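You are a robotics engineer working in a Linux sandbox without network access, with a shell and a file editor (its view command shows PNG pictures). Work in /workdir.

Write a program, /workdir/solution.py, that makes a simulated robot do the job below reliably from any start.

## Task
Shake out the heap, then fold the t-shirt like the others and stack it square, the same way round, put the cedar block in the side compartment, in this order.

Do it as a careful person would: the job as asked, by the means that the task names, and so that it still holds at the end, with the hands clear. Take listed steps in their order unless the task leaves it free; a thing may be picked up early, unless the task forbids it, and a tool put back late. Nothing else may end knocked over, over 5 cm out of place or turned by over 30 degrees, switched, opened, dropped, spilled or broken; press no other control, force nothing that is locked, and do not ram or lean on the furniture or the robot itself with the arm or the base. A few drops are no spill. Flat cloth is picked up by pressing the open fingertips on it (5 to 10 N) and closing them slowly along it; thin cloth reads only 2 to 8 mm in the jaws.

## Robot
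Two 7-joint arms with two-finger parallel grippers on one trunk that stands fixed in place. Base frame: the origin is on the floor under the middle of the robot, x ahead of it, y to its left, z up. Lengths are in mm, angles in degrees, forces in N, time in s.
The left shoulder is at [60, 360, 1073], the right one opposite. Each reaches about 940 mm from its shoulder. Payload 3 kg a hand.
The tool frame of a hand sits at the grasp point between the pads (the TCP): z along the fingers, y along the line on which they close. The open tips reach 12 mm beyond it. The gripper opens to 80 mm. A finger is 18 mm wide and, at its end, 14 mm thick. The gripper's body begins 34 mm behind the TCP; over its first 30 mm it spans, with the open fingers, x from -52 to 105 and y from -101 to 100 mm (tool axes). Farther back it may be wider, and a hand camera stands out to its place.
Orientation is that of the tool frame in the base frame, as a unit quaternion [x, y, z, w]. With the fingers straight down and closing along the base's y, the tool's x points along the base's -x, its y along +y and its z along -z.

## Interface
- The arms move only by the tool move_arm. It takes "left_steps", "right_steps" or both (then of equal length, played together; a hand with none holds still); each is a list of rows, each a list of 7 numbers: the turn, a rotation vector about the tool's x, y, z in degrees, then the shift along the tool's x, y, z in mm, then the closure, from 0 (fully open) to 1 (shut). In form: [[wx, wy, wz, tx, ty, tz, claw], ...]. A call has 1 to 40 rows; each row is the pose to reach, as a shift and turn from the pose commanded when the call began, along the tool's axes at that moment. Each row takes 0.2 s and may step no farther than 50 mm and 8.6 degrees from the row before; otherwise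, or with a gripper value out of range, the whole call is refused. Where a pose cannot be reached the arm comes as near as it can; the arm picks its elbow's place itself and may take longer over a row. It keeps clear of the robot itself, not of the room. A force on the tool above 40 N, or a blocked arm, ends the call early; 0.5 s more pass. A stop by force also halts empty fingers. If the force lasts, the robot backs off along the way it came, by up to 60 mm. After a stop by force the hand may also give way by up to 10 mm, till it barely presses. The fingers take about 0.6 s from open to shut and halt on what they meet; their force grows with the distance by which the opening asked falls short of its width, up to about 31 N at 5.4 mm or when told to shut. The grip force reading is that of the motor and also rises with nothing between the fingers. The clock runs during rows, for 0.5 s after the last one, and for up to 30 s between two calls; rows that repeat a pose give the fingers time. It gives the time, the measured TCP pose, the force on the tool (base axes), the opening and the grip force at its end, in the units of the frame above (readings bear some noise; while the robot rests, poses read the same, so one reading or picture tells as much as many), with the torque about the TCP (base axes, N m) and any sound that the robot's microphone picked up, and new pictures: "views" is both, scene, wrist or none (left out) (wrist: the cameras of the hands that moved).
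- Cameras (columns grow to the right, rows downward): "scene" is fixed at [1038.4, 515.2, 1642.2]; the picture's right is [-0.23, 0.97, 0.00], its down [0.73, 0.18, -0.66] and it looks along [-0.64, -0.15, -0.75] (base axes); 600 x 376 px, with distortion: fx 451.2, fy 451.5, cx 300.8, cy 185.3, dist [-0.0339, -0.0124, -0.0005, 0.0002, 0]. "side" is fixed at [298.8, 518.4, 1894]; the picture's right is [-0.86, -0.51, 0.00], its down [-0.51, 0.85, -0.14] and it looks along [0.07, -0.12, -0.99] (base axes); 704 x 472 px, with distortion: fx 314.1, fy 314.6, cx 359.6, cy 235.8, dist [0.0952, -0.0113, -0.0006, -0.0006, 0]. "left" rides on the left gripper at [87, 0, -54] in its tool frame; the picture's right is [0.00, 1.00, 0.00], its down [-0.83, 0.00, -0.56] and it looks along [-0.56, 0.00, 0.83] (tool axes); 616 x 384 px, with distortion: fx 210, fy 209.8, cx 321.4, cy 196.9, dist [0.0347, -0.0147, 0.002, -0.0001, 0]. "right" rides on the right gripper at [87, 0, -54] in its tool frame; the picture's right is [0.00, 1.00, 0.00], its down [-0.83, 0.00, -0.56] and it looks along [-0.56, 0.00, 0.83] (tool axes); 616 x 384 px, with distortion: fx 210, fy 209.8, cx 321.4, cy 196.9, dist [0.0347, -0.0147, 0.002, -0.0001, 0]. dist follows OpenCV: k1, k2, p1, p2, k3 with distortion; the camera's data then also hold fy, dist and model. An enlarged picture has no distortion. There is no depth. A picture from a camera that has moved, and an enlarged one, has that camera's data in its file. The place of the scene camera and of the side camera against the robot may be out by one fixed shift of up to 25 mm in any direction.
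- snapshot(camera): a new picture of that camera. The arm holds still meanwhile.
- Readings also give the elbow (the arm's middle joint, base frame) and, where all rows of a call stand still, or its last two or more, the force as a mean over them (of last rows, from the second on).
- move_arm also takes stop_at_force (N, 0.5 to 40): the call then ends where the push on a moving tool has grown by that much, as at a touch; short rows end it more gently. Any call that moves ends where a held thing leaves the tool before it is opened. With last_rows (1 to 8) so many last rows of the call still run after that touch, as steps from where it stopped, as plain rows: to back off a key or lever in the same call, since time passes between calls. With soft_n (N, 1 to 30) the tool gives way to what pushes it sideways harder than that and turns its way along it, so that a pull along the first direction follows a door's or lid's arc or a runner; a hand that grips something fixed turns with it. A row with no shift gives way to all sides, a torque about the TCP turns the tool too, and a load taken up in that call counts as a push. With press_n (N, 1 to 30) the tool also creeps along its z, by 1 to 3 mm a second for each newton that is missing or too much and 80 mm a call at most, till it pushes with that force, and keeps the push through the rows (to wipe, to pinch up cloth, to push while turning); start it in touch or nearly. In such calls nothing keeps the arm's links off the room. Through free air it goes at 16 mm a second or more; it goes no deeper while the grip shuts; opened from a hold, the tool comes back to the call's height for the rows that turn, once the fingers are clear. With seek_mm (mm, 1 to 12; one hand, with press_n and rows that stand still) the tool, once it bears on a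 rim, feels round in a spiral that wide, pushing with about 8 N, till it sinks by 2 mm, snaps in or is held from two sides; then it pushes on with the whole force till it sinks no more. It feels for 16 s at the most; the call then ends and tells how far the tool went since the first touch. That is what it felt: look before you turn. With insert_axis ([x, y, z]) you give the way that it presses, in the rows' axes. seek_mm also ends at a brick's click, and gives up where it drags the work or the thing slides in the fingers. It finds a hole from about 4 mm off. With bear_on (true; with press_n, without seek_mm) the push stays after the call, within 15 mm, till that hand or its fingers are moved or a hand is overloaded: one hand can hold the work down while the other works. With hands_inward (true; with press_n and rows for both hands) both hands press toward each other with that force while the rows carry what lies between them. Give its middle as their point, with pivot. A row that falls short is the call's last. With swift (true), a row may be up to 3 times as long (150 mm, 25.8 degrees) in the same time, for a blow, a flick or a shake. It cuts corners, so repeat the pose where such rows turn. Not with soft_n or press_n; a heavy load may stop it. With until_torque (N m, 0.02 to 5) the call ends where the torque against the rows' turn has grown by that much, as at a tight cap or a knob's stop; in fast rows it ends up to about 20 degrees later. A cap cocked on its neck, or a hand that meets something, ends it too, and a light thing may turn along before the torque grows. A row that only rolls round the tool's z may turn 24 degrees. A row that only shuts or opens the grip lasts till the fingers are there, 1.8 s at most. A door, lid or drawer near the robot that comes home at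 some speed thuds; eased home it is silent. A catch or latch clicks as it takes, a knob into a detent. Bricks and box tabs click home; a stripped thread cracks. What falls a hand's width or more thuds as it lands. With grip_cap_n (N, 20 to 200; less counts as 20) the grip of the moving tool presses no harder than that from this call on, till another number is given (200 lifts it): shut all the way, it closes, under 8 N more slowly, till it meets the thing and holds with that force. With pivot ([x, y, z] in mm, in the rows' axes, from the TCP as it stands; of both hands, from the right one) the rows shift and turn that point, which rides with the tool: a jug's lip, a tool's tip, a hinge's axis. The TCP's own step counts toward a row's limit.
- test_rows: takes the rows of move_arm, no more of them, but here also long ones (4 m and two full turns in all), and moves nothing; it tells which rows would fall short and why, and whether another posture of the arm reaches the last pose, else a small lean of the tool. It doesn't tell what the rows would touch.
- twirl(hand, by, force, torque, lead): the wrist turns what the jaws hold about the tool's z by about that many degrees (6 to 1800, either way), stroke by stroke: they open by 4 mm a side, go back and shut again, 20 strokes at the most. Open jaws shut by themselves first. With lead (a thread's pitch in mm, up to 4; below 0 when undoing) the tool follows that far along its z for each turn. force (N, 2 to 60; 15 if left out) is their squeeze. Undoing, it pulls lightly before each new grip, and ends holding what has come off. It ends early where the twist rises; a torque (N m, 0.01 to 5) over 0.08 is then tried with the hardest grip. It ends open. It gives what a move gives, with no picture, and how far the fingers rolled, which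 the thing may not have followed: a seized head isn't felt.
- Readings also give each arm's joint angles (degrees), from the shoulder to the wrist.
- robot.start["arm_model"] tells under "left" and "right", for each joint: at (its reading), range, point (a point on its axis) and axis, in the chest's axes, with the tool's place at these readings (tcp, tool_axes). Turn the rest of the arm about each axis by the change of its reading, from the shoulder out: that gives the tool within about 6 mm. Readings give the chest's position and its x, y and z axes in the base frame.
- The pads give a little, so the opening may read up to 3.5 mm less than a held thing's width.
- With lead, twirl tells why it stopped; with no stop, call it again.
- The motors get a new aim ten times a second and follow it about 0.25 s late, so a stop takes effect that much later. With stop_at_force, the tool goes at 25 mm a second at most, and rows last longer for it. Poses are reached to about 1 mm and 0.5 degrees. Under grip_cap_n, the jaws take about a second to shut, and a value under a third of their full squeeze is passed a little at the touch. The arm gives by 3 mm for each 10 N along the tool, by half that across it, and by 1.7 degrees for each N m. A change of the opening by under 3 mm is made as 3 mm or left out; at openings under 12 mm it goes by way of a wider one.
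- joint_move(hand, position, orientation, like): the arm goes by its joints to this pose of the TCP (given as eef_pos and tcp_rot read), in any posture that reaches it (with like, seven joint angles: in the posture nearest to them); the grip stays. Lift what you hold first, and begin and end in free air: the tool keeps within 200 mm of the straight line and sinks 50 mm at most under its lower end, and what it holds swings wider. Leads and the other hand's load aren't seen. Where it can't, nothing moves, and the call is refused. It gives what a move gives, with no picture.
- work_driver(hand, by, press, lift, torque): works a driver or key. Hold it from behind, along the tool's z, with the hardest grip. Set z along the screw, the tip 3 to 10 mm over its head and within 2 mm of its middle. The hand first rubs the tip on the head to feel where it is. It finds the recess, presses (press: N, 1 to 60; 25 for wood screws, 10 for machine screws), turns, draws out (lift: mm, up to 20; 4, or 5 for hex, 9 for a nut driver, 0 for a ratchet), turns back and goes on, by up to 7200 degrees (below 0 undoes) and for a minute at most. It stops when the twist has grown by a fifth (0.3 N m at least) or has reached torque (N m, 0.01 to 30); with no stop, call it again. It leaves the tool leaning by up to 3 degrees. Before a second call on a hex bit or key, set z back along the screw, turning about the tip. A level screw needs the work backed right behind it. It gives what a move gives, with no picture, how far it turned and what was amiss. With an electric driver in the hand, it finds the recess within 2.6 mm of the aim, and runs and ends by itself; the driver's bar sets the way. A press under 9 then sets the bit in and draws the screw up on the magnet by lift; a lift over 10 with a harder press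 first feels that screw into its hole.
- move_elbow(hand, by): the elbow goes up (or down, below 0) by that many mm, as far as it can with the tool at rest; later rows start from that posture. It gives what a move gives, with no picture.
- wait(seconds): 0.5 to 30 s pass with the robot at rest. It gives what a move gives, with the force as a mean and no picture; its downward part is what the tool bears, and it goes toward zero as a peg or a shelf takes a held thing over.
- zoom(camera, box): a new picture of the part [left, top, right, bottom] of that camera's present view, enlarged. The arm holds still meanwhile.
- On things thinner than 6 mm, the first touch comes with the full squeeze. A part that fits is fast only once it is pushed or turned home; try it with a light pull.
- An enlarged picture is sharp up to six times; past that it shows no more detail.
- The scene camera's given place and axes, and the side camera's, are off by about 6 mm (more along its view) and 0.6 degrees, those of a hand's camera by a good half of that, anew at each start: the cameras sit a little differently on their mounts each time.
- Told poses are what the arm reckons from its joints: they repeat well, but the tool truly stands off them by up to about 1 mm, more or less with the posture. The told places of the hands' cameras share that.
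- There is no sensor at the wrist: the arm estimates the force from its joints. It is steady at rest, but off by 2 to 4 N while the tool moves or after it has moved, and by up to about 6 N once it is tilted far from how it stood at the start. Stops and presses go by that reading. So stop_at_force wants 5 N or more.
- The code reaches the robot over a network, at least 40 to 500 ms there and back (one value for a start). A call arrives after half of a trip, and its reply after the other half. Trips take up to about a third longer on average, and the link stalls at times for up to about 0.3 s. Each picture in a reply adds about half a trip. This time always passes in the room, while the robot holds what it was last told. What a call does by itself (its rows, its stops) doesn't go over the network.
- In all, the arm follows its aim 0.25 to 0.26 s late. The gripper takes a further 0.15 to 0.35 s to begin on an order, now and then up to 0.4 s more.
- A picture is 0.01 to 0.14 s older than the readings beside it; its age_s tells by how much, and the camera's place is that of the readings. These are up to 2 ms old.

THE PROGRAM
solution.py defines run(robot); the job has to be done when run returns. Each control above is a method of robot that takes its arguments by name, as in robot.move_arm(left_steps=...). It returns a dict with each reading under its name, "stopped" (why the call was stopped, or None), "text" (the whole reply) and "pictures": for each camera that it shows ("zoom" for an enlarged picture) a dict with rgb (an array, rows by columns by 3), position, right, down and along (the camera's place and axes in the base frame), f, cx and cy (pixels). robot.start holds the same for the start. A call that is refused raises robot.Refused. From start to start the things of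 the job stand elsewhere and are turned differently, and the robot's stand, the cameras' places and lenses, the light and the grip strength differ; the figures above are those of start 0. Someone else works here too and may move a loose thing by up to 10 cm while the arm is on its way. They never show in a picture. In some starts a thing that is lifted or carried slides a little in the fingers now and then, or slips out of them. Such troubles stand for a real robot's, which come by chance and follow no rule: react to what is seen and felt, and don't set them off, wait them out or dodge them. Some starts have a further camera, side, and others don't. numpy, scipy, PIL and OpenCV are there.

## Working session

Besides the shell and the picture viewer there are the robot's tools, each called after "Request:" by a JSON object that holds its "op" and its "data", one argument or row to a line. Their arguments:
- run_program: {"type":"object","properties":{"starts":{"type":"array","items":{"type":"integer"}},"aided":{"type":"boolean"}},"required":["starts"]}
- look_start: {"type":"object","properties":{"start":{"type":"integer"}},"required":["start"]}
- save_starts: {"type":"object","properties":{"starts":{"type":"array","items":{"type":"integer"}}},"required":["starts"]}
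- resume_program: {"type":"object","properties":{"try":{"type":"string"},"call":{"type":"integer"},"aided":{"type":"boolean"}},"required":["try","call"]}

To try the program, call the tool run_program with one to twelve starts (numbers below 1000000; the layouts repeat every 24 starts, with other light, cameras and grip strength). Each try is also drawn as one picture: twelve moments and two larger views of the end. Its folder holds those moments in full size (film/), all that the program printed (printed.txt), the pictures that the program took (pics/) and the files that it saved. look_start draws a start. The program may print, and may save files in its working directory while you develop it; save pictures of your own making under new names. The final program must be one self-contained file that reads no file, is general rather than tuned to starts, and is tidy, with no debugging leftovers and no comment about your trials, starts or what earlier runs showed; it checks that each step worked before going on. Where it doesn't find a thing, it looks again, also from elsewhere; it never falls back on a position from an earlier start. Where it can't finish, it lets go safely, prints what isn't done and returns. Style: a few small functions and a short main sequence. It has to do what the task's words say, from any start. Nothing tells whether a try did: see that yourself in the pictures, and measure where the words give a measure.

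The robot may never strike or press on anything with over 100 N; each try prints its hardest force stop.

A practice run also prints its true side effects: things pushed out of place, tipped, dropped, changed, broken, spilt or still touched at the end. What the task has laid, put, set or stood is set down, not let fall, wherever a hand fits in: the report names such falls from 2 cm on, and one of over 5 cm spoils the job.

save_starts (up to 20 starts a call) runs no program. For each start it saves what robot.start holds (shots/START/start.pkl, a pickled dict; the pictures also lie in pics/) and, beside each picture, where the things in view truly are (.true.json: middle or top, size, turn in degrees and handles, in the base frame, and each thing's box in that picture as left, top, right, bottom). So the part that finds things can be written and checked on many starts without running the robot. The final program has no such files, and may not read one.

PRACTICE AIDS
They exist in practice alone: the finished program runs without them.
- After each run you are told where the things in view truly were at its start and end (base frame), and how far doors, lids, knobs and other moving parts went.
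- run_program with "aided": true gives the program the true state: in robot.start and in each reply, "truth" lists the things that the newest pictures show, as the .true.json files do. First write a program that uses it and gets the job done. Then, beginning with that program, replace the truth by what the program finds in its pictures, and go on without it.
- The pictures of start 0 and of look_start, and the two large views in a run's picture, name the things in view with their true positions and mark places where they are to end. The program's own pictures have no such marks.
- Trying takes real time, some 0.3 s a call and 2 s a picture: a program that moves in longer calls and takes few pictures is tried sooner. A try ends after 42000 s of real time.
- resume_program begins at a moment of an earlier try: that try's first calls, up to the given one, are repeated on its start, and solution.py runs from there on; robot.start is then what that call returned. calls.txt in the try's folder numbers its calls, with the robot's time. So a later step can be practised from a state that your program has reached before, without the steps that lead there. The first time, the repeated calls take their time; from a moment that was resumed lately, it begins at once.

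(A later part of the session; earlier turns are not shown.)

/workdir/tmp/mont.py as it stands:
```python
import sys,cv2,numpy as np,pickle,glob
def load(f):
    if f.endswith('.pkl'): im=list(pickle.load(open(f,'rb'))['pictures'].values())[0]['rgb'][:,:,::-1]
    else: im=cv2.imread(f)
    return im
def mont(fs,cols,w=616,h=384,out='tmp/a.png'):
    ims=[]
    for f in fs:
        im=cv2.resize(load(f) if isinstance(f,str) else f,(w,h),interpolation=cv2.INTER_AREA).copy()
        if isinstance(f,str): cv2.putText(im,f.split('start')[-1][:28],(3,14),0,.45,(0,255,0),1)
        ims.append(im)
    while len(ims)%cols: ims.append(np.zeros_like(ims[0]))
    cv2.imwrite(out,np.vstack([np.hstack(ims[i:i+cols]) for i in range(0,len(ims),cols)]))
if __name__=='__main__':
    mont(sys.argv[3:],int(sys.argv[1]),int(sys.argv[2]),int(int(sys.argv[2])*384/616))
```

Request:
{"op": "run_program", "data": {
  "starts": [121,126,139,125,134,124,130,135,131,128,122,120],
  "aided": true
}}

```text
start 121: the program ran to its end; ended at 86 s after 37 calls; force stops 1, the hardest at 124 N; side effects: linen tray is still touched; child tee is still touched; picture: runs/016_start121/film.png
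truly, at the start (base frame, mm): yellow t-shirt middle [552.0, -377.0, 806.0], its own corners (two of the hem, then the upper outer ends) [[535.0, -369.0, 781.0], [565.0, -429.0, 781.0], [584.0, -467.0, 785.0], [492.0, -299.0, 781.0]], the middle of its top edge [544.0, -492.0, 781.0], 24% lying open; cedar block middle [478.0, -95.0, 791.0], turned -85.0 degrees; side compartment top [649.0, 459.0, 785.0], turned -78.0 degrees; battery middle [740.0, -40.0, 805.0], turned -48.0 degrees; checked napkin middle [585.0, -167.0, 803.0], its own corners [[675.0, -199.0, 807.0], [605.0, -238.0, 796.0], [573.0, -245.0, 794.0], [514.0, -127.0, 780.0]], 25% lying open; battery middle [740.0, -85.0, 805.0], turned 161.0 degrees; rechargeable battery middle [800.0, -40.0, 805.0], turned -71.0 degrees; rechargeable battery middle [800.0, -85.0, 805.0], turned -180.0 degrees; photo slide middle [700.0, -390.0, 781.0], turned -91.0 degrees; battery middle [800.0, -130.0, 805.0], turned -157.0 degrees
truly, at the end (base frame, mm): yellow t-shirt middle [579.0, 176.0, 816.0], its own corners (two of the hem, then the upper outer ends) [[622.0, -13.0, 975.0], [634.0, 106.0, 802.0], [629.0, 331.0, 781.0], [517.0, 128.0, 781.0]], the middle of its top edge [546.0, 355.0, 801.0], 32% lying open; cedar block middle [478.0, -95.0, 791.0], turned -85.0 degrees; side compartment top [648.0, 459.0, 785.0], turned -78.0 degrees; linen tray middle [625.0, 570.0, 791.0], turned -78.0 degrees; battery middle [740.0, -40.0, 805.0], turned -48.0 degrees; folded t-shirt middle [614.0, 597.0, 816.0], turned -77.0 degrees; battery middle [740.0, -85.0, 805.0], turned 161.0 degrees; folded t-shirt middle [618.0, 605.0, 795.0], turned -79.0 degrees; checked napkin middle [585.0, -167.0, 803.0],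 its own corners [[675.0, -199.0, 807.0], [605.0, -238.0, 796.0], [573.0, -245.0, 794.0], [514.0, -127.0, 780.0]], 25% lying open; rechargeable battery middle [800.0, -40.0, 805.0], turned -71.0 degrees; rechargeable battery middle [800.0, -85.0, 805.0], turned -180.0 degrees; battery middle [800.0, -130.0, 805.0], turned -157.0 degrees; coin saucer middle [770.0, -260.0, 789.0], turned 90.0 degrees; coin middle [909.0, -152.0, 781.0], turned -109.0 degrees; coin middle [909.0, -185.0, 781.0], turned -64.0 degrees; coin middle [945.0, -140.0, 781.0], turned 153.0 degrees
truly, parts that move: viewer contact arm turns from 0 (shut) to 100 (open) degrees: 100 at the start, 100 to 100 on the way, 100 at the end; viewer switch turns from 0 (shut) to 60 (open) degrees: 0 at the start, 0 to 0 on the way, 0 at the end; number wheel turns from 0 (shut) to 270 (open) degrees: 0 at the start, 0 to 0 on the way, 0 at the end

start 126: the program ran to its end; ended at 302 s after 132 calls; force stops 0; side effects: none; picture: runs/016_start126/film.png
truly, at the start (base frame, mm): yellow t-shirt middle [511.0, -361.0, 806.0], its own corners (two of the hem, then the upper outer ends) [[493.0, -356.0, 781.0], [532.0, -410.0, 781.0], [557.0, -444.0, 785.0], [439.0, -294.0, 781.0]], the middle of its top edge [522.0, -475.0, 781.0], 24% lying open; cedar block middle [476.0, -55.0, 791.0], turned -90.0 degrees; side compartment top [608.0, 539.0, 785.0], turned -97.0 degrees; checked napkin middle [585.0, -118.0, 803.0], its own corners [[675.0, -149.0, 807.0], [604.0, -188.0, 796.0], [573.0, -195.0, 794.0], [514.0, -77.0, 780.0]], 25% lying open; photo slide middle [700.0, -340.0, 781.0], turned -91.0 degrees; photo slide middle [700.0, -405.0, 781.0], turned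 -84.0 degrees; photo slide middle [700.0, -470.0, 781.0], turned -90.0 degrees; coin saucer middle [770.0, -210.0, 789.0], turned 90.0 degrees; battery middle [740.0, 10.0, 805.0], turned -48.0 degrees; viewer switch middle [800.0, -462.0, 816.0], turned to 0.0 degrees (shut 0.0, open 60.0); battery middle [740.0, -35.0, 805.0], turned 161.0 degrees; slide viewer middle [843.0, -413.0, 827.0], turned -79.0 degrees; blunt pencil middle [725.0, -550.0, 783.0], turned -90.0 degrees; rechargeable battery middle [800.0, 10.0, 805.0], turned -71.0 degrees; viewer contact arm middle [894.0, -445.0, 903.0], turned to 100.0 degrees (shut 0.0, open 100.0); battery middle [800.0, -80.0, 805.0], turned -157.0 degrees
truly, at the end (base frame, mm): yellow t-shirt middle [622.0, 680.0, 842.0], its own corners (two of the hem, then the upper outer ends) [[698.0, 737.0, 835.0], [689.0, 635.0, 838.0], [679.0, 672.0, 831.0], [693.0, 675.0, 848.0]], the middle of its top edge [736.0, 662.0, 826.0], 31% lying open; cedar block middle [547.0, 534.0, 796.0], turned -99.0 degrees; side compartment top [611.0, 536.0, 785.0], turned -97.0 degrees; folded t-shirt middle [623.0, 677.0, 816.0], turned -96.0 degrees; viewer contact arm middle [894.0, -445.0, 903.0], turned to 100.0 degrees (shut 0.0, open 100.0); folded t-shirt middle [629.0, 683.0, 795.0], turned -99.0 degrees; linen tray middle [625.0, 648.0, 791.0], turned -97.0 degrees; viewer switch middle [800.0, -462.0, 816.0], turned to 0.0 degrees (shut 0.0, open 60.0); photo slide middle [700.0, -405.0, 781.0], turned -84.0 degrees; slide viewer middle [843.0, -413.0, 827.0], turned -79.0 degrees; photo slide middle [700.0, -340.0, 781.0], turned -91.0 degrees; photo slide middle [700.0, -470.0, 781.0], turned -90.0 degrees; blunt pencil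 middle [725.0, -550.0, 783.0], turned -90.0 degrees; blunt pencil middle [725.0, -576.0, 783.0], turned -87.0 degrees; coin saucer middle [770.0, -210.0, 789.0], turned 90.0 degrees; blunt pencil middle [725.0, -602.0, 783.0], turned -84.0 degrees
truly, parts that move: viewer switch turns from 0 (shut) to 60 (open) degrees: 0 at the start, 0 to 0 on the way, 0 at the end; viewer contact arm turns from 0 (shut) to 100 (open) degrees: 100 at the start, 100 to 100 on the way, 100 at the end; shavings drawer slides from 0 (shut) to 45 (open) mm: 0 at the start, 0 to 0 on the way, 0 at the end; sharpener crank turns from 0 (shut) to 360 (open) degrees: 0 at the start, 0 to 0 on the way, 0 at the end; number wheel turns from 0 (shut) to 270 (open) degrees: 0 at the start, 0 to 0 on the way, 0 at the end; desk stapler lever turns from 0 (shut) to 36 (open) degrees: -0 at the start, -0 to -0 on the way, -0 at the end; staple hatch turns from 0 (shut) to 100 (open) degrees: -0 at the start, -0 to -0 on the way, -0 at the end

start 139: the program ran to its end; ended at 279 s after 133 calls; force stops 0; side effects: none; picture: runs/016_start139/film.png
truly, at the start (base frame, mm): yellow t-shirt middle [526.0, -433.0, 806.0], its own corners (two of the hem, then the upper outer ends) [[509.0, -426.0, 781.0], [542.0, -484.0, 781.0], [563.0, -520.0, 785.0], [461.0, -358.0, 781.0]], the middle of its top edge [525.0, -548.0, 781.0], 24% lying open; cedar block middle [467.0, -101.0, 791.0], turned -105.0 degrees; side compartment top [580.0, 463.0, 785.0], turned -104.0 degrees; photo slide middle [700.0, -390.0, 781.0], turned -91.0 degrees; photo slide middle [700.0, -455.0, 781.0], turned -84.0 degrees; checked napkin middle [585.0, -167.0, 803.0], its own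 corners [[675.0, -199.0, 807.0], [605.0, -238.0, 796.0], [573.0, -245.0, 794.0], [514.0, -127.0, 780.0]], 25% lying open; photo slide middle [700.0, -520.0, 781.0], turned -90.0 degrees; coin saucer middle [770.0, -260.0, 789.0], turned 90.0 degrees; viewer switch middle [800.0, -511.0, 816.0], turned to 0.0 degrees (shut 0.0, open 60.0); slide viewer middle [843.0, -463.0, 827.0], turned -79.0 degrees; battery middle [740.0, -40.0, 805.0], turned -48.0 degrees; blunt pencil middle [725.0, -600.0, 783.0], turned -90.0 degrees; viewer contact arm middle [894.0, -495.0, 903.0], turned to 100.0 degrees (shut 0.0, open 100.0); battery middle [740.0, -85.0, 805.0], turned 161.0 degrees; blunt pencil middle [725.0, -626.0, 783.0], turned -87.0 degrees; rechargeable battery middle [800.0, -40.0, 805.0], turned -71.0 degrees
truly, at the end (base frame, mm): yellow t-shirt middle [614.0, 617.0, 838.0], its own corners (two of the hem, then the upper outer ends) [[693.0, 658.0, 836.0], [653.0, 584.0, 828.0], [657.0, 531.0, 827.0], [678.0, 580.0, 836.0]], the middle of its top edge [732.0, 599.0, 825.0], 34% lying open; cedar block middle [525.0, 485.0, 796.0], turned -104.0 degrees; side compartment top [582.0, 470.0, 785.0], turned -105.0 degrees; folded t-shirt middle [613.0, 610.0, 816.0], turned -104.0 degrees; folded t-shirt middle [620.0, 614.0, 795.0], turned -106.0 degrees; linen tray middle [610.0, 580.0, 791.0], turned -105.0 degrees; viewer contact arm middle [894.0, -495.0, 903.0], turned to 100.0 degrees (shut 0.0, open 100.0); photo slide middle [700.0, -390.0, 781.0], turned -91.0 degrees; viewer switch middle [800.0, -511.0, 816.0], turned to 0.0 degrees (shut 0.0, open 60.0); photo slide middle [700.0, -455.0, 781.0], turned -84.0 degrees; slide viewer middle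 [843.0, -463.0, 827.0], turned -79.0 degrees; photo slide middle [700.0, -520.0, 781.0], turned -90.0 degrees; coin saucer middle [770.0, -260.0, 789.0], turned 90.0 degrees
truly, parts that move: viewer switch turns from 0 (shut) to 60 (open) degrees: 0 at the start, 0 to 0 on the way, 0 at the end; viewer contact arm turns from 0 (shut) to 100 (open) degrees: 100 at the start, 100 to 100 on the way, 100 at the end; shavings drawer slides from 0 (shut) to 45 (open) mm: 0 at the start, 0 to 0 on the way, 0 at the end; sharpener crank turns from 0 (shut) to 360 (open) degrees: 0 at the start, 0 to 0 on the way, 0 at the end; desk stapler lever turns from 0 (shut) to 36 (open) degrees: -0 at the start, -0 to -0 on the way, -0 at the end; staple hatch turns from 0 (shut) to 100 (open) degrees: -0 at the start, -0 to -0 on the way, -0 at the end; number wheel turns from 0 (shut) to 270 (open) degrees: 0 at the start, 0 to 0 on the way, 0 at the end; embosser lever turns from 0 (shut) to 35 (open) degrees: -0 at the start, -0 to -0 on the way, -0 at the end

start 125: the program ran to its end; ended at 156 s after 61 calls; force stops 0; side effects: child tee is still touched; picture: runs/016_start125/film.png
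truly, at the start (base frame, mm): yellow t-shirt middle [692.0, -383.0, 806.0], its own corners (two of the hem, then the upper outer ends) [[675.0, -374.0, 781.0], [702.0, -435.0, 781.0], [719.0, -474.0, 785.0], [636.0, -302.0, 781.0]], the middle of its top edge [678.0, -497.0, 781.0], 24% lying open; cedar block middle [615.0, -51.0, 791.0], turned -93.0 degrees; side compartment top [801.0, 523.0, 785.0], turned -79.0 degrees; checked napkin middle [735.0, -117.0, 803.0], its own corners [[825.0, -149.0, 808.0], [754.0, -188.0, 796.0], [723.0, -195.0, 795.0], [665.0, -76.0, 780.0]], 25% lying open; photo slide middle [850.0, -340.0, 781.0], turned -91.0 degrees; photo slide middle [850.0, -405.0, 781.0], turned -84.0 degrees; photo slide middle [850.0, -470.0, 781.0], turned -90.0 degrees
truly, at the end (base frame, mm): yellow t-shirt middle [764.0, 71.0, 797.0], its own corners (two of the hem, then the upper outer ends) [[752.0, -71.0, 890.0], [755.0, 49.0, 781.0], [892.0, 198.0, 786.0], [571.0, 97.0, 781.0]], the middle of its top edge [794.0, 224.0, 782.0], 43% lying open; cedar block middle [615.0, -51.0, 791.0], turned -93.0 degrees; side compartment top [801.0, 523.0, 785.0], turned -79.0 degrees; checked napkin middle [729.0, -130.0, 802.0], its own corners [[826.0, -150.0, 808.0], [762.0, -198.0, 791.0], [715.0, -210.0, 783.0], [654.0, -87.0, 780.0]], 27% lying open; battery middle [890.0, -35.0, 805.0], turned 161.0 degrees; battery middle [890.0, 10.0, 805.0], turned -48.0 degrees; battery middle [950.0, -80.0, 805.0], turned -157.0 degrees; rechargeable battery middle [950.0, -35.0, 805.0], turned -180.0 degrees; rechargeable battery middle [950.0, 10.0, 805.0], turned -71.0 degrees; coin saucer middle [920.0, -210.0, 789.0], turned 90.0 degrees;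 photo slide middle [850.0, -340.0, 781.0], turned -91.0 degrees; coin middle [1059.0, -102.0, 781.0], turned -109.0 degrees; coin middle [1059.0, -135.0, 781.0], turned -64.0 degrees; coin middle [1059.0, -168.0, 781.0], turned 58.0 degrees; photo slide middle [850.0, -405.0, 781.0], turned -84.0 degrees; coin middle [1095.0, -90.0, 781.0], turned 153.0 degrees
truly, parts that move: viewer switch turns from 0 (shut) to 60 (open) degrees: 0 at the start, 0 to 0 on the way, 0 at the end; viewer contact arm turns from 0 (shut) to 100 (open) degrees: 100 at the start, 100 to 100 on the way, 100 at the end; shavings drawer slides from 0 (shut) to 45 (open) mm: 0 at the start, 0 to 0 on the way, 0 at the end; number wheel turns from 0 (shut) to 270 (open) degrees: 0 at the start, 0 to 0 on the way, 0 at the end

start 134: the program ran to its end; ended at 268 s after 118 calls; force stops 0; side effects: none; picture: runs/016_start134/film.png
truly, at the start (base frame, mm): yellow t-shirt middle [620.0, -373.0, 806.0], its own corners (two of the hem, then the upper outer ends) [[602.0, -366.0, 781.0], [636.0, -424.0, 781.0], [658.0, -460.0, 785.0], [553.0, -300.0, 781.0]], the middle of its top edge [621.0, -488.0, 781.0], 24% lying open; cedar block middle [559.0, -112.0, 791.0], turned -80.0 degrees; side compartment top [709.0, 482.0, 785.0], turned -86.0 degrees; checked napkin middle [685.0, -167.0, 803.0], its own corners [[775.0, -199.0, 808.0], [705.0, -238.0, 796.0], [672.0, -245.0, 795.0], [614.0, -126.0, 780.0]], 25% lying open; battery middle [840.0, -40.0, 805.0], turned -48.0 degrees; battery middle [840.0, -85.0, 805.0], turned 161.0 degrees; rechargeable battery middle [900.0, -40.0, 805.0], turned -71.0 degrees; rechargeable battery middle [900.0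, -85.0, 805.0], turned -180.0 degrees; photo slide middle [800.0, -390.0, 781.0], turned -91.0 degrees; battery middle [900.0, -130.0, 805.0], turned -157.0 degrees
truly, at the end (base frame, mm): yellow t-shirt middle [657.0, 246.0, 789.0], its own corners (two of the hem, then the upper outer ends) [[551.0, 299.0, 799.0], [507.0, 42.0, 788.0], [602.0, 338.0, 781.0], [896.0, 228.0, 786.0]], the middle of its top edge [711.0, 396.0, 782.0], 54% lying open; cedar block middle [559.0, -112.0, 791.0], turned -80.0 degrees; side compartment top [709.0, 482.0, 785.0], turned -86.0 degrees; photo slide middle [800.0, -390.0, 781.0], turned -91.0 degrees; photo slide middle [800.0, -455.0, 781.0], turned -84.0 degrees; viewer contact arm middle [994.0, -495.0, 903.0], turned to 100.0 degrees (shut 0.0, open 100.0); photo slide middle [800.0, -520.0, 781.0], turned -90.0 degrees; viewer switch middle [900.0, -512.0, 816.0], turned to 0.0 degrees (shut 0.0, open 60.0); checked napkin middle [685.0, -167.0, 803.0], its own corners [[775.0, -199.0, 808.0], [705.0, -238.0, 796.0], [672.0, -245.0, 794.0], [614.0, -126.0, 780.0]], 25% lying open
truly, parts that move: viewer contact arm turns from 0 (shut) to 100 (open) degrees: 100 at the start, 100 to 100 on the way, 100 at the end; viewer switch turns from 0 (shut) to 60 (open) degrees: 0 at the start, 0 to 0 on the way, 0 at the end; shavings drawer slides from 0 (shut) to 45 (open) mm: 0 at the start, 0 to 0 on the way, 0 at the end; sharpener crank turns from 0 (shut) to 360 (open) degrees: 0 at the start, 0 to 0 on the way, 0 at the end; number wheel turns from 0 (shut) to 270 (open) degrees: 0 at the start, 0 to 0 on the way, 0 at the end; desk stapler lever turns from 0 (shut) to 36 (open) degrees: -0 at the start, -0 to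 -0 on the way, -0 at the end; repeat switch slides from 0 (shut) to 30 (open) mm: 0 at the start, 0 to 0 on the way, 0 at the end; adding machine plus key slides from 0 (shut) to 4 (open) mm: -0 at the start, -0 to -0 on the way, -0 at the end

start 124: the program ran to its end; ended at 310 s after 133 calls; force stops 0; side effects: none; picture: runs/016_start124/film.png
truly, at the start (base frame, mm): yellow t-shirt middle [658.0, -478.0, 806.0], its own corners (two of the hem, then the upper outer ends) [[640.0, -472.0, 781.0], [677.0, -528.0, 781.0], [700.0, -563.0, 785.0], [589.0, -408.0, 781.0]], the middle of its top edge [664.0, -593.0, 781.0], 24% lying open; cedar block middle [607.0, -148.0, 791.0], turned -85.0 degrees; side compartment top [812.0, 462.0, 785.0], turned -76.0 degrees; checked napkin middle [735.0, -218.0, 803.0], its own corners [[825.0, -249.0, 807.0], [754.0, -288.0, 796.0], [723.0, -295.0, 794.0], [664.0, -177.0, 780.0]], 25% lying open; battery middle [890.0, -90.0, 805.0], turned -48.0 degrees; battery middle [890.0, -135.0, 805.0], turned 161.0 degrees
truly, at the end (base frame, mm): yellow t-shirt middle [760.0, 607.0, 843.0], its own corners (two of the hem, then the upper outer ends) [[821.0, 705.0, 831.0], [806.0, 604.0, 844.0], [784.0, 623.0, 839.0], [830.0, 625.0, 832.0]], the middle of its top edge [877.0, 620.0, 828.0], 29% lying open; cedar block middle [747.0, 449.0, 796.0], turned -77.0 degrees; side compartment top [811.0, 465.0, 785.0], turned -75.0 degrees; folded t-shirt middle [770.0, 602.0, 816.0], turned -74.0 degrees; folded t-shirt middle [774.0, 609.0, 795.0], turned -77.0 degrees; linen tray middle [783.0, 574.0, 791.0], turned -75.0 degrees; checked napkin middle [735.0, -218.0, 803.0], its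 own corners [[825.0, -249.0, 807.0], [754.0, -288.0, 796.0], [723.0, -295.0, 794.0], [664.0, -177.0, 780.0]], 25% lying open; photo slide middle [850.0, -440.0, 781.0], turned -91.0 degrees
truly, parts that move: viewer switch turns from 0 (shut) to 60 (open) degrees: 0 at the start, 0 to 0 on the way, 0 at the end; viewer contact arm turns from 0 (shut) to 100 (open) degrees: 100 at the start, 100 to 100 on the way, 100 at the end; shavings drawer slides from 0 (shut) to 45 (open) mm: 0 at the start, 0 to 0 on the way, 0 at the end; sharpener crank turns from 0 (shut) to 360 (open) degrees: 0 at the start, 0 to 0 on the way, 0 at the end; number wheel turns from 0 (shut) to 270 (open) degrees: 0 at the start, 0 to 0 on the way, 0 at the end; desk stapler lever turns from 0 (shut) to 36 (open) degrees: -0 at the start, -0 to -0 on the way, -0 at the end; repeat switch slides from 0 (shut) to 30 (open) mm: 0 at the start, 0 to 0 on the way, 0 at the end; adding machine plus key slides from 0 (shut) to 4 (open) mm: -0 at the start, -0 to -0 on the way, -0 at the end

start 130: the program ran to its end; ended at 324 s after 133 calls; force stops 0; side effects: none; picture: runs/016_start130/film.png
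truly, at the start (base frame, mm): yellow t-shirt middle [661.0, -453.0, 806.0], its own corners (two of the hem, then the upper outer ends) [[643.0, -446.0, 781.0], [677.0, -504.0, 781.0], [699.0, -540.0, 785.0], [595.0, -379.0, 781.0]], the middle of its top edge [662.0, -568.0, 781.0], 24% lying open; cedar block middle [637.0, -141.0, 791.0], turned -85.0 degrees; side compartment top [744.0, 441.0, 785.0], turned -99.0 degrees; checked napkin middle [735.0, -217.0, 803.0], its own corners [[825.0, -249.0, 807.0], [755.0, -288.0, 796.0], [723.0, -295.0, 794.0], [664.0, -177.0, 780.0]], 25% lying open; sorting table middle drawer middle [761.0, 50.0, 683.0], slid to 0.0 (shut 0.0, open 288.0)
truly, at the end (base frame, mm): yellow t-shirt middle [754.0, 587.0, 844.0], its own corners (two of the hem, then the upper outer ends) [[852.0, 630.0, 836.0], [795.0, 519.0, 829.0], [794.0, 566.0, 840.0], [822.0, 566.0, 831.0]], the middle of its top edge [850.0, 557.0, 828.0], 27% lying open; cedar block middle [682.0, 444.0, 796.0], turned 80.0 degrees; side compartment top [743.0, 439.0, 785.0], turned -100.0 degrees; folded t-shirt middle [761.0, 580.0, 816.0], turned -98.0 degrees; folded t-shirt middle [768.0, 585.0, 795.0], turned -101.0 degrees; linen tray middle [762.0, 550.0, 791.0], turned -100.0 degrees; checked napkin middle [735.0, -229.0, 802.0], its own corners [[827.0, -280.0, 809.0], [756.0, -299.0, 792.0], [726.0, -307.0, 783.0], [665.0, -174.0, 780.0]], 29% lying open; photo slide middle [850.0, -440.0, 781.0], turned -91.0 degrees; photo slide middle [850.0, -505.0, 781.0], turned -84.0 degrees
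truly, parts that move: sorting table middle drawer slides from 0 (shut) to 288 (open) mm: 0 at the start, 0 to 0 on the way, 0 at the end; viewer switch turns from 0 (shut) to 60 (open) degrees: 0 at the start, 0 to 0 on the way, 0 at the end; viewer contact arm turns from 0 (shut) to 100 (open) degrees: 100 at the start, 100 to 100 on the way, 100 at the end; shavings drawer slides from 0 (shut) to 45 (open) mm: 0 at the start, 0 to 0 on the way, 0 at the end; sharpener crank turns from 0 (shut) to 360 (open) degrees: 0 at the start, 0 to 0 on the way, 0 at the end; number wheel turns from 0 (shut) to 270 (open) degrees: 0 at the start, 0 to 0 on the way, 0 at the end; desk stapler lever turns from 0 (shut) to 36 (open) degrees: -0 at the start, -0 to -0 on the way, -0 at the end

start 135: the program ran to its end; ended at 138 s after 62 calls; force stops 0; side effects: none; picture: runs/016_start135/film.png
truly, at the start (base frame, mm): yellow t-shirt middle [616.0, -556.0, 806.0], its own corners (two of the hem, then the upper outer ends) [[598.0, -551.0, 781.0], [636.0, -606.0, 781.0], [660.0, -640.0, 785.0], [545.0, -488.0, 781.0]], the middle of its top edge [625.0, -671.0, 781.0], 24% lying open; cedar block middle [593.0, -198.0, 791.0], turned -95.0 degrees; side compartment top [674.0, 369.0, 785.0], turned -101.0 degrees; checked napkin middle [685.0, -267.0, 803.0], its own corners [[775.0, -299.0, 807.0], [705.0, -338.0, 796.0], [673.0, -345.0, 794.0], [614.0, -227.0, 780.0]], 25% lying open; battery middle [840.0, -140.0, 805.0], turned -48.0 degrees
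truly, at the end (base frame, mm): yellow t-shirt middle [661.0, 65.0, 788.0], its own corners (two of the hem, then the upper outer ends) [[528.0, -26.0, 782.0], [487.0, -58.0, 771.0], [553.0, 288.0, 783.0], [853.0, -58.0, 787.0]], the middle of its top edge [797.0, 194.0, 785.0], 70% lying open; cedar block middle [593.0, -198.0, 791.0], turned -95.0 degrees; side compartment top [674.0, 369.0, 785.0], turned -101.0 degrees; checked napkin middle [683.0, -270.0, 803.0], its own corners [[780.0, -291.0, 812.0], [707.0, -339.0, 795.0], [669.0, -349.0, 790.0], [611.0, -229.0, 780.0]], 26% lying open; photo slide middle [800.0, -490.0, 781.0], turned -91.0 degrees; coin saucer middle [870.0, -360.0, 789.0], turned 90.0 degrees; photo slide middle [800.0, -555.0, 781.0], turned -84.0 degrees
truly, parts that move: viewer switch turns from 0 (shut) to 60 (open) degrees: 0 at the start, 0 to 0 on the way, 0 at the end; number wheel turns from 0 (shut) to 270 (open) degrees: 0 at the start, 0 to 0 on the way, 0 at the end

start 131: the program ran to its end; ended at 399 s after 177 calls; force stops 0; side effects: none; picture: runs/016_start131/film.png
truly, at the start (base frame, mm): yellow t-shirt middle [637.0, -725.0, 806.0], its own corners (two of the hem, then the upper outer ends) [[620.0, -716.0, 781.0], [647.0, -778.0, 781.0], [664.0, -816.0, 785.0], [580.0, -644.0, 781.0]], the middle of its top edge [623.0, -839.0, 781.0], 24% lying open; cedar block middle [565.0, -395.0, 791.0], turned -82.0 degrees; side compartment top [701.0, 216.0, 785.0], turned -84.0 degrees; checked napkin middle [685.0, -468.0, 803.0], its own corners [[775.0, -499.0, 807.0], [704.0, -538.0, 796.0], [673.0, -545.0, 794.0], [614.0, -427.0, 780.0]], 25% lying open
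truly, at the end (base frame, mm): yellow t-shirt middle [676.0, 359.0, 842.0], its own corners (two of the hem, then the upper outer ends) [[740.0, 442.0, 833.0], [755.0, 346.0, 836.0], [739.0, 378.0, 839.0], [729.0, 341.0, 851.0]], the middle of its top edge [777.0, 387.0, 828.0], 29% lying open; cedar block middle [643.0, 206.0, 796.0], turned -85.0 degrees; side compartment top [701.0, 216.0, 785.0], turned -84.0 degrees; folded t-shirt middle [681.0, 357.0, 816.0], turned -83.0 degrees; folded t-shirt middle [686.0, 364.0, 795.0], turned -85.0 degrees; linen tray middle [689.0, 329.0, 791.0], turned -84.0 degrees; checked napkin middle [685.0, -468.0, 803.0], its own corners [[775.0, -499.0, 807.0], [704.0, -538.0, 796.0], [672.0, -545.0, 794.0], [614.0, -427.0, 780.0]], 25% lying open; battery middle [840.0, -385.0, 805.0], turned 161.0 degrees; battery middle [840.0, -340.0, 805.0], turned -48.0 degrees; rechargeable battery middle [900.0, -385.0, 805.0], turned -180.0 degrees; battery middle [900.0, -430.0, 805.0], turned -157.0 degrees; rechargeable battery middle [900.0, -340.0, 805.0], turned -71.0 degrees
truly, parts that move: viewer switch turns from 0 (shut) to 60 (open) degrees: 0 at the start, 0 to 0 on the way, 0 at the end; number wheel turns from 0 (shut) to 270 (open) degrees: 0 at the start, 0 to 0 on the way, 0 at the end; repeat switch slides from 0 (shut) to 30 (open) mm: 0 at the start, 0 to 0 on the way, 0 at the end; desk stapler lever turns from 0 (shut) to 36 (open) degrees: -0 at the start, -0 to -0 on the way, -0 at the end; adding machine zero key slides from 0 (shut) to 4 (open) mm: -0 at the start, -0 to -0 on the way, -0 at the end; adding machine plus key slides from 0 (shut) to 4 (open) mm: -0 at the start, -0 to -0 on the way, -0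 at the end; adding machine three key slides from 0 (shut) to 4 (open) mm: -0 at the start, -0 to -0 on the way, -0 at the end; adding machine two key slides from 0 (shut) to 4 (open) mm: -0 at the start, -0 to -0 on the way, -0 at the end

start 128: the program ran to its end; ended at 260 s after 98 calls; force stops 0; side effects: linen tray was pushed out of place; child tee is still touched; picture: runs/016_start128/film.png
truly, at the start (base frame, mm): yellow t-shirt middle [555.0, -139.0, 806.0], its own corners (two of the hem, then the upper outer ends) [[538.0, -132.0, 781.0], [570.0, -191.0, 781.0], [590.0, -228.0, 785.0], [492.0, -64.0, 781.0]], the middle of its top edge [552.0, -254.0, 781.0], 24% lying open; cedar block middle [466.0, 190.0, 791.0], turned -98.0 degrees; side compartment top [625.0, 755.0, 785.0], turned -91.0 degrees; checked napkin middle [585.0, 133.0, 803.0], its own corners [[675.0, 101.0, 807.0], [604.0, 62.0, 796.0], [573.0, 55.0, 794.0], [514.0, 173.0, 780.0]], 25% lying open; photo slide middle [700.0, -90.0, 781.0], turned -91.0 degrees; photo slide middle [700.0, -155.0, 781.0], turned -84.0 degrees; photo slide middle [700.0, -220.0, 781.0], turned -90.0 degrees
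truly, at the end (base frame, mm): yellow t-shirt middle [536.0, -171.0, 788.0], its own corners (two of the hem, then the upper outer ends) [[449.0, -349.0, 782.0], [543.0, -376.0, 782.0], [529.0, -78.0, 781.0], [617.0, -94.0, 795.0]], the middle of its top edge [610.0, -16.0, 782.0], 48% lying open; cedar block middle [466.0, 190.0, 791.0], turned -98.0 degrees; side compartment top [442.0, 337.0, 785.0], turned -113.0 degrees; photo slide middle [700.0, -220.0, 781.0], turned -90.0 degrees; photo slide middle [700.0, -155.0, 781.0], turned -84.0 degrees; photo slide middle [700.0, -90.0, 781.0], turned -91.0 degrees; blunt pencil middle [725.0, -300.0, 783.0], turned -90.0 degrees; blunt pencil middle [725.0, -326.0, 783.0], turned -87.0 degrees; blunt pencil middle [726.0, -352.0, 783.0], turned -84.0 degrees; viewer switch middle [800.0, -211.0, 816.0], turned to 0.0 degrees (shut 0.0, open 60.0); slide viewer middle [843.0, -163.0, 827.0], turned -79.0 degrees; coin saucer middle [770.0, 40.0, 789.0], turned 90.0 degrees; checked napkin middle [585.0, 121.0, 802.0], its own corners [[690.0, 110.0, 808.0], [616.0, 48.0, 797.0], [559.0, 41.0, 783.0], [508.0, 172.0, 780.0]], 29% lying open; viewer contact arm middle [894.0, -195.0, 903.0], turned to 100.0 degrees (shut 0.0, open 100.0); shavings drawer middle [863.0, -400.0, 799.0], slid to 0.0 (shut 0.0, open 45.0); cash box catch middle [976.0, -160.0, 812.0], turned to 0.0 degrees (shut 0.0, open 90.0)
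truly, parts that move: sharpener crank turns from 0 (shut) to 360 (open) degrees: 0 at the start, 0 to 0 on the way, 0 at the end; viewer contact arm turns from 0 (shut) to 100 (open) degrees: 100 at the start, 100 to 100 on the way, 100 at the end; shavings drawer slides from 0 (shut) to 45 (open) mm: 0 at the start, 0 to 0 on the way, 0 at the end; viewer switch turns from 0 (shut) to 60 (open) degrees: 0 at the start, 0 to 0 on the way, 0 at the end; desk stapler lever turns from 0 (shut) to 36 (open) degrees: -0 at the start, -0 to -0 on the way, -0 at the end; cash box catch turns from 0 (shut) to 90 (open) degrees: 0 at the start, 0 to 0 on the way, 0 at the end

start 122: the program ran to its end; ended at 146 s after 63 calls; force stops 0; side effects: none; picture: runs/016_start122/film.png
truly, at the start (base frame, mm): yellow t-shirt middle [734.0, -437.0, 806.0], its own corners (two of the hem, then the upper outer ends) [[717.0, -429.0, 781.0], [747.0, -489.0, 781.0], [766.0, -527.0, 785.0], [673.0, -359.0, 781.0]], the middle of its top edge [727.0, -552.0, 781.0], 24% lying open; cedar block middle [667.0, -99.0, 791.0], turned -70.0 degrees; side compartment top [799.0, 508.0, 785.0], turned -97.0 degrees; checked napkin middle [785.0, -167.0, 803.0], its own corners [[875.0, -199.0, 807.0], [805.0, -238.0, 796.0], [773.0, -245.0, 794.0], [714.0, -127.0, 780.0]], 25% lying open; battery middle [940.0, -40.0, 805.0], turned -48.0 degrees
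truly, at the end (base frame, mm): yellow t-shirt middle [725.0, 178.0, 783.0], its own corners (two of the hem, then the upper outer ends) [[573.0, -28.0, 732.0], [845.0, -43.0, 783.0], [964.0, 270.0, 792.0], [650.0, 275.0, 781.0]], the middle of its top edge [725.0, 360.0, 782.0], 81% lying open; cedar block middle [667.0, -99.0, 791.0], turned -70.0 degrees; side compartment top [799.0, 508.0, 785.0], turned -97.0 degrees
truly, parts that move: viewer switch turns from 0 (shut) to 60 (open) degrees: 0 at the start, 0 to 0 on the way, 0 at the end; viewer contact arm turns from 0 (shut) to 100 (open) degrees: 100 at the start, 100 to 100 on the way, 100 at the end; shavings drawer slides from 0 (shut) to 45 (open) mm: 0 at the start, 0 to 0 on the way, 0 at the end

start 120: the program ran to its end; ended at 170 s after 71 calls; force stops 0; side effects: child tee is still touched; picture: runs/016_start120/film.png
truly, at the start (base frame, mm): yellow t-shirt middle [767.0, 113.0, 806.0], its own corners (two of the hem, then the upper outer ends) [[751.0, 103.0, 781.0], [817.0, 93.0, 781.0], [859.0, 88.0, 785.0], [668.0, 107.0, 781.0]], the middle of its top edge [857.0, 41.0, 781.0], 24% lying open; cedar block middle [512.0, 281.0, 791.0], turned -50.0 degrees; side compartment top [172.0, 808.0, 785.0], turned -39.0 degrees; checked napkin middle [638.0, 330.0, 803.0], its own corners [[724.0, 372.0, 807.0], [702.0, 295.0, 796.0], [684.0, 267.0, 794.0], [559.0, 309.0, 780.0]], 25% lying open; battery middle [658.0, 530.0, 805.0], turned -3.0 degrees; sorting table middle drawer middle [467.0, 538.0, 683.0], slid to 0.0 (shut 0.0, open 288.0)
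truly, at the end (base frame, mm): yellow t-shirt middle [426.0, 570.0, 790.0], its own corners (two of the hem, then the upper outer ends) [[523.0, 335.0, 785.0], [310.0, 379.0, 764.0], [327.0, 690.0, 781.0], [622.0, 636.0, 782.0]], the middle of its top edge [431.0, 760.0, 790.0], 80% lying open; cedar block middle [512.0, 281.0, 791.0], turned -50.0 degrees; side compartment top [172.0, 808.0, 785.0], turned -39.0 degrees; linen tray middle [84.0, 880.0, 791.0], turned -39.0 degrees; checked napkin middle [657.0, 308.0, 799.0], its own corners [[746.0, 383.0, 809.0], [737.0, 290.0, 784.0], [728.0, 246.0, 781.0], [555.0, 290.0, 780.0]], 34% lying open; battery middle [658.0, 530.0, 805.0], turned -3.0 degrees; sorting table left drawer middle [109.0, 896.0, 683.0], slid to 0.0 (shut 0.0, open 288.0); folded t-shirt middle [58.0, 894.0, 816.0], turned -38.0 degrees; folded t-shirt middle [57.0, 902.0, 795.0], turned -41.0 degrees; battery middle [689.0, 499.0, 805.0], turned -154.0 degrees; rechargeable battery middle [700.0, 573.0, 805.0], turned -26.0 degrees; rechargeable battery middle [732.0, 541.0, 805.0], turned -135.0 degrees; battery middle [764.0, 509.0, 805.0], turned -112.0 degrees; desk stapler middle [780.0, 835.0, 811.0], turned -49.0 degrees; desk stapler lever middle [798.0, 866.0, 867.0], turned to -0.0 degrees (shut 0.0, open 36.0)
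truly, parts that move: sorting table middle drawer slides from 0 (shut) to 288 (open) mm: 0 at the start, 0 to 0 on the way, 0 at the end; sorting table right drawer slides from 0 (shut) to 288 (open) mm: 0 at the start, 0 to 0 on the way, 0 at the end; viewer switch turns from 0 (shut) to 60 (open) degrees: 0 at the start, 0 to 0 on the way, 0 at the end; viewer contact arm turns from 0 (shut) to 100 (open) degrees: 100 at the start, 100 to 100 on the way, 100 at the end; desk stapler lever turns from 0 (shut) to 36 (open) degrees: -0 at the start, -0 to -0 on the way, -0 at the end; staple hatch turns from 0 (shut) to 100 (open) degrees: -0 at the start, -0 to -0 on the way, -0 at the end; number wheel turns from 0 (shut) to 270 (open) degrees: 0 at the start, 0 to 0 on the way, 0 at the end; embosser lever turns from 0 (shut) to 35 (open) degrees: -0 at the start, -0 to -0 on the way, -0 at the end
```

```bash
cd /workdir; for n in 121 126 139 125 134 124 130 135 131 128 122 120; do echo "== $n"; grep -v '^  #' runs/016_start$n/log.txt | grep -v '^blocks\|^tray\|^site\|^bench\|^block\|^band\|^tip\|^ends\|^  File\|^    \|^Traceback\|^$' | cut -c1-230; done
```

```text
== 121
<run_path>.Failure: stopped in row 4 (left hand): the force on the tool passed its limit at 124 N (the readings are from after the stop); the commanded pose is now the measured one
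== 126
taut 404 496
taut 293 359
flat 0.87 [598.5 253.7  69. ]
neck [672.  452.2  70.8] [651.   18.7] [390.  105.7] 275 418
taut 360 399
strip [648.8 152.7  23.7] neck [220.1  -3.5] -1 [[-88, -91, -91, -90, -92, -90, -86, -88], [94, 94, 91, 90, 89, 89, 93, 95]]
stack [-111.  118. -103.  111.] 228 214 1 fill 0.89 [[-93, -96, -97, -98, -101], [95, 94, 99, 106, 105]]
collar [116.8  -3.3] 0.8279134390307661
== 139
taut 402 495
taut 307 363
flat 0.89 [594.1 199.7  75. ]
neck [647.6 410.2  77. ] [679.1 -29.3] [404.6  32.2] 281 422
taut 362 401
strip [651.9 102.3  33.5] neck [220.1   3.3] -1 [[-80, -84, -89, -92, -95, -92, -95, -96], [101, 100, 97, 93, 90, 89, 90, 91]]
stack [-106.  126. -121.  115.] 227 237 5 fill 0.81 [[-73, -91, -105, -114, -114], [101, 97, 104, 112, 104]]
collar [119.4   5.6] 10.683169355982216
== 125
taut 330 507
<run_path>.Failure: the fingers caught no cloth
== 134
taut 370 508
taut 315 383
flat 0.84 [693.5 197.6  78. ]
neck [748.5 408.1  79.6] [799.5 -29.9] [493.5  45.1] 315 413
taut 419 509
taut 303 370
flat 0.57 [703.5 252.6 171. ]
<run_path>.Failure: the collar does not show
== 124
taut 390 509
taut 325 381
flat 0.86 [689.5 137.4  87. ]
neck [676.3 355.4  91.9] [824.  -63.1] [533.  -61.6] 291 418
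taut 365 410
strip [658.6  37.7  20.4] neck [220.   -2.6] 2 [[-84, -83, -85, -87, -88, -86, -83, -80], [-30, 90, 91, 87, 86, 87, 88, 90]]
stack [-114.  115.  -95.  108.] 229 204 -1 fill 0.91 [[-89, -92, -89, -93, -91], [99, 95, 98, 103, 103]]
collar [114.6  -8.7] -0.5882281363734023
== 130
taut 402 509
taut 297 384
flat 0.92 [694.9 130.1  87. ]
neck [728.4 344.1  85.9] [825.9 -74.4] [542.4 -54.9] 284 411
taut 364 406
strip [673.   47.3  26.9] neck [220.1   4.1] -4 [[-94, -95, -93, -93, -90, -86, -82, -74], [-5, 94, 96, 93, 91, 91, 92, 91]]
stack [-115.  114. -104.  109.] 220 215 -5 fill 0.85 [[-89, -84, -93, -102, -92], [92, 98, 98, 102, 107]]
collar [107.5  -5.8] -7.182337191531246
FAIL the block met something on its way down
== 135
taut 332 431
taut 267 343
flat 0.69 [689.8 102.  273. ]
<run_path>.Failure: the collar does not show
== 131
taut 437 509
taut 313 399
flat 0.88 [677.1 -72.3  99. ]
neck [633.4 133.7 100.2] [ 850.1 -236.8] [ 560.6 -299.8] 296 408
taut 368 401
strip [ 666.5 -109.1   68.9] neck [220.    1.9] 2 [[-89, -91, -88, -88, -88, -86, -86, -84], [109, 91, 92, 88, 87, 87, 88, 88]]
stack [-111.  128. -100.  104.] 238 203 2 fill 0.86 [[-97, -95, -97, -96, -94], [87, 90, 100, 101, 100]]
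collar [120.8  16.9] 7.84213511336867
FAIL stopped in row 7 (right hand): the held thing left the tool; the commanded pose is now the measured one
FAIL stopped in row 12 (left hand): the held thing left the tool; the commanded pose is now the measured one
FAIL stopped in row 6 (left hand): the held thing left the tool; the commanded pose is now the measured one
== 128
taut 358 508
taut 322 396
flat 0.88 [553.4 464.7  75. ]
neck [599.6 674.4  77. ] [642.4 238.7] [376.9 301.7] 273 414
taut 370 392
strip [ 532.2 -180.5   70.2] neck [220.  -2.] 1 [[-92, -91, -86, -92, -92, -92, -86, -76], [96, 96, 95, 92, 91, 93, 98, 95]]
<run_path>.Failure: stopped in row 2 (left hand): the arm was blocked (arm near the other arm); the commanded pose is now the measured one
== 122
taut 418 507
taut 309 378
flat 0.88 [732.2 164.8  87. ]
neck [727.7 375.1  88.9] [841.7 -42.7] [603.2 -42.7] 238 418
<run_path>.Failure: the shirt does not lie flat
== 120
taut 416 492
taut 291 384
flat 0.87 [439.9 559.6  81. ]
neck [460.9 768.1  83.8] [552.4 339.1] [291.4 408.1] 270 396
<run_path>.Failure: stopped in row 3 (left hand): the arm was blocked (arm near the other arm); the commanded pose is now the measured one
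```

```bash
cd /workdir && cat tmp/zs.py; python3 tmp/zs.py 016 stack 1 3 600
```

```text
# zooms preceding given note keywords, for a run
import sys,re,glob; sys.path.insert(0,'tmp')
from mont import mont
run,key,back,cols,w=sys.argv[1],sys.argv[2],int(sys.argv[3]),int(sys.argv[4]),int(sys.argv[5]); fs=[]
for d in sorted(glob.glob(f'runs/{run}_start*')):
    if len(sys.argv)>6 and d.split('start')[1] not in sys.argv[6:]: continue
    z=[]
    for l in open(d+'/log.txt'):
        m=re.match(r'  #(\d+) (zoom|snapshot)',l)
        if m: z.append(int(m[1]))
        if l.startswith(key): fs+=glob.glob(f'{d}/{z[-back]:03d}_*.pkl')
mont(fs,cols,w,int(w*384/616)); print(len(fs))
5
```

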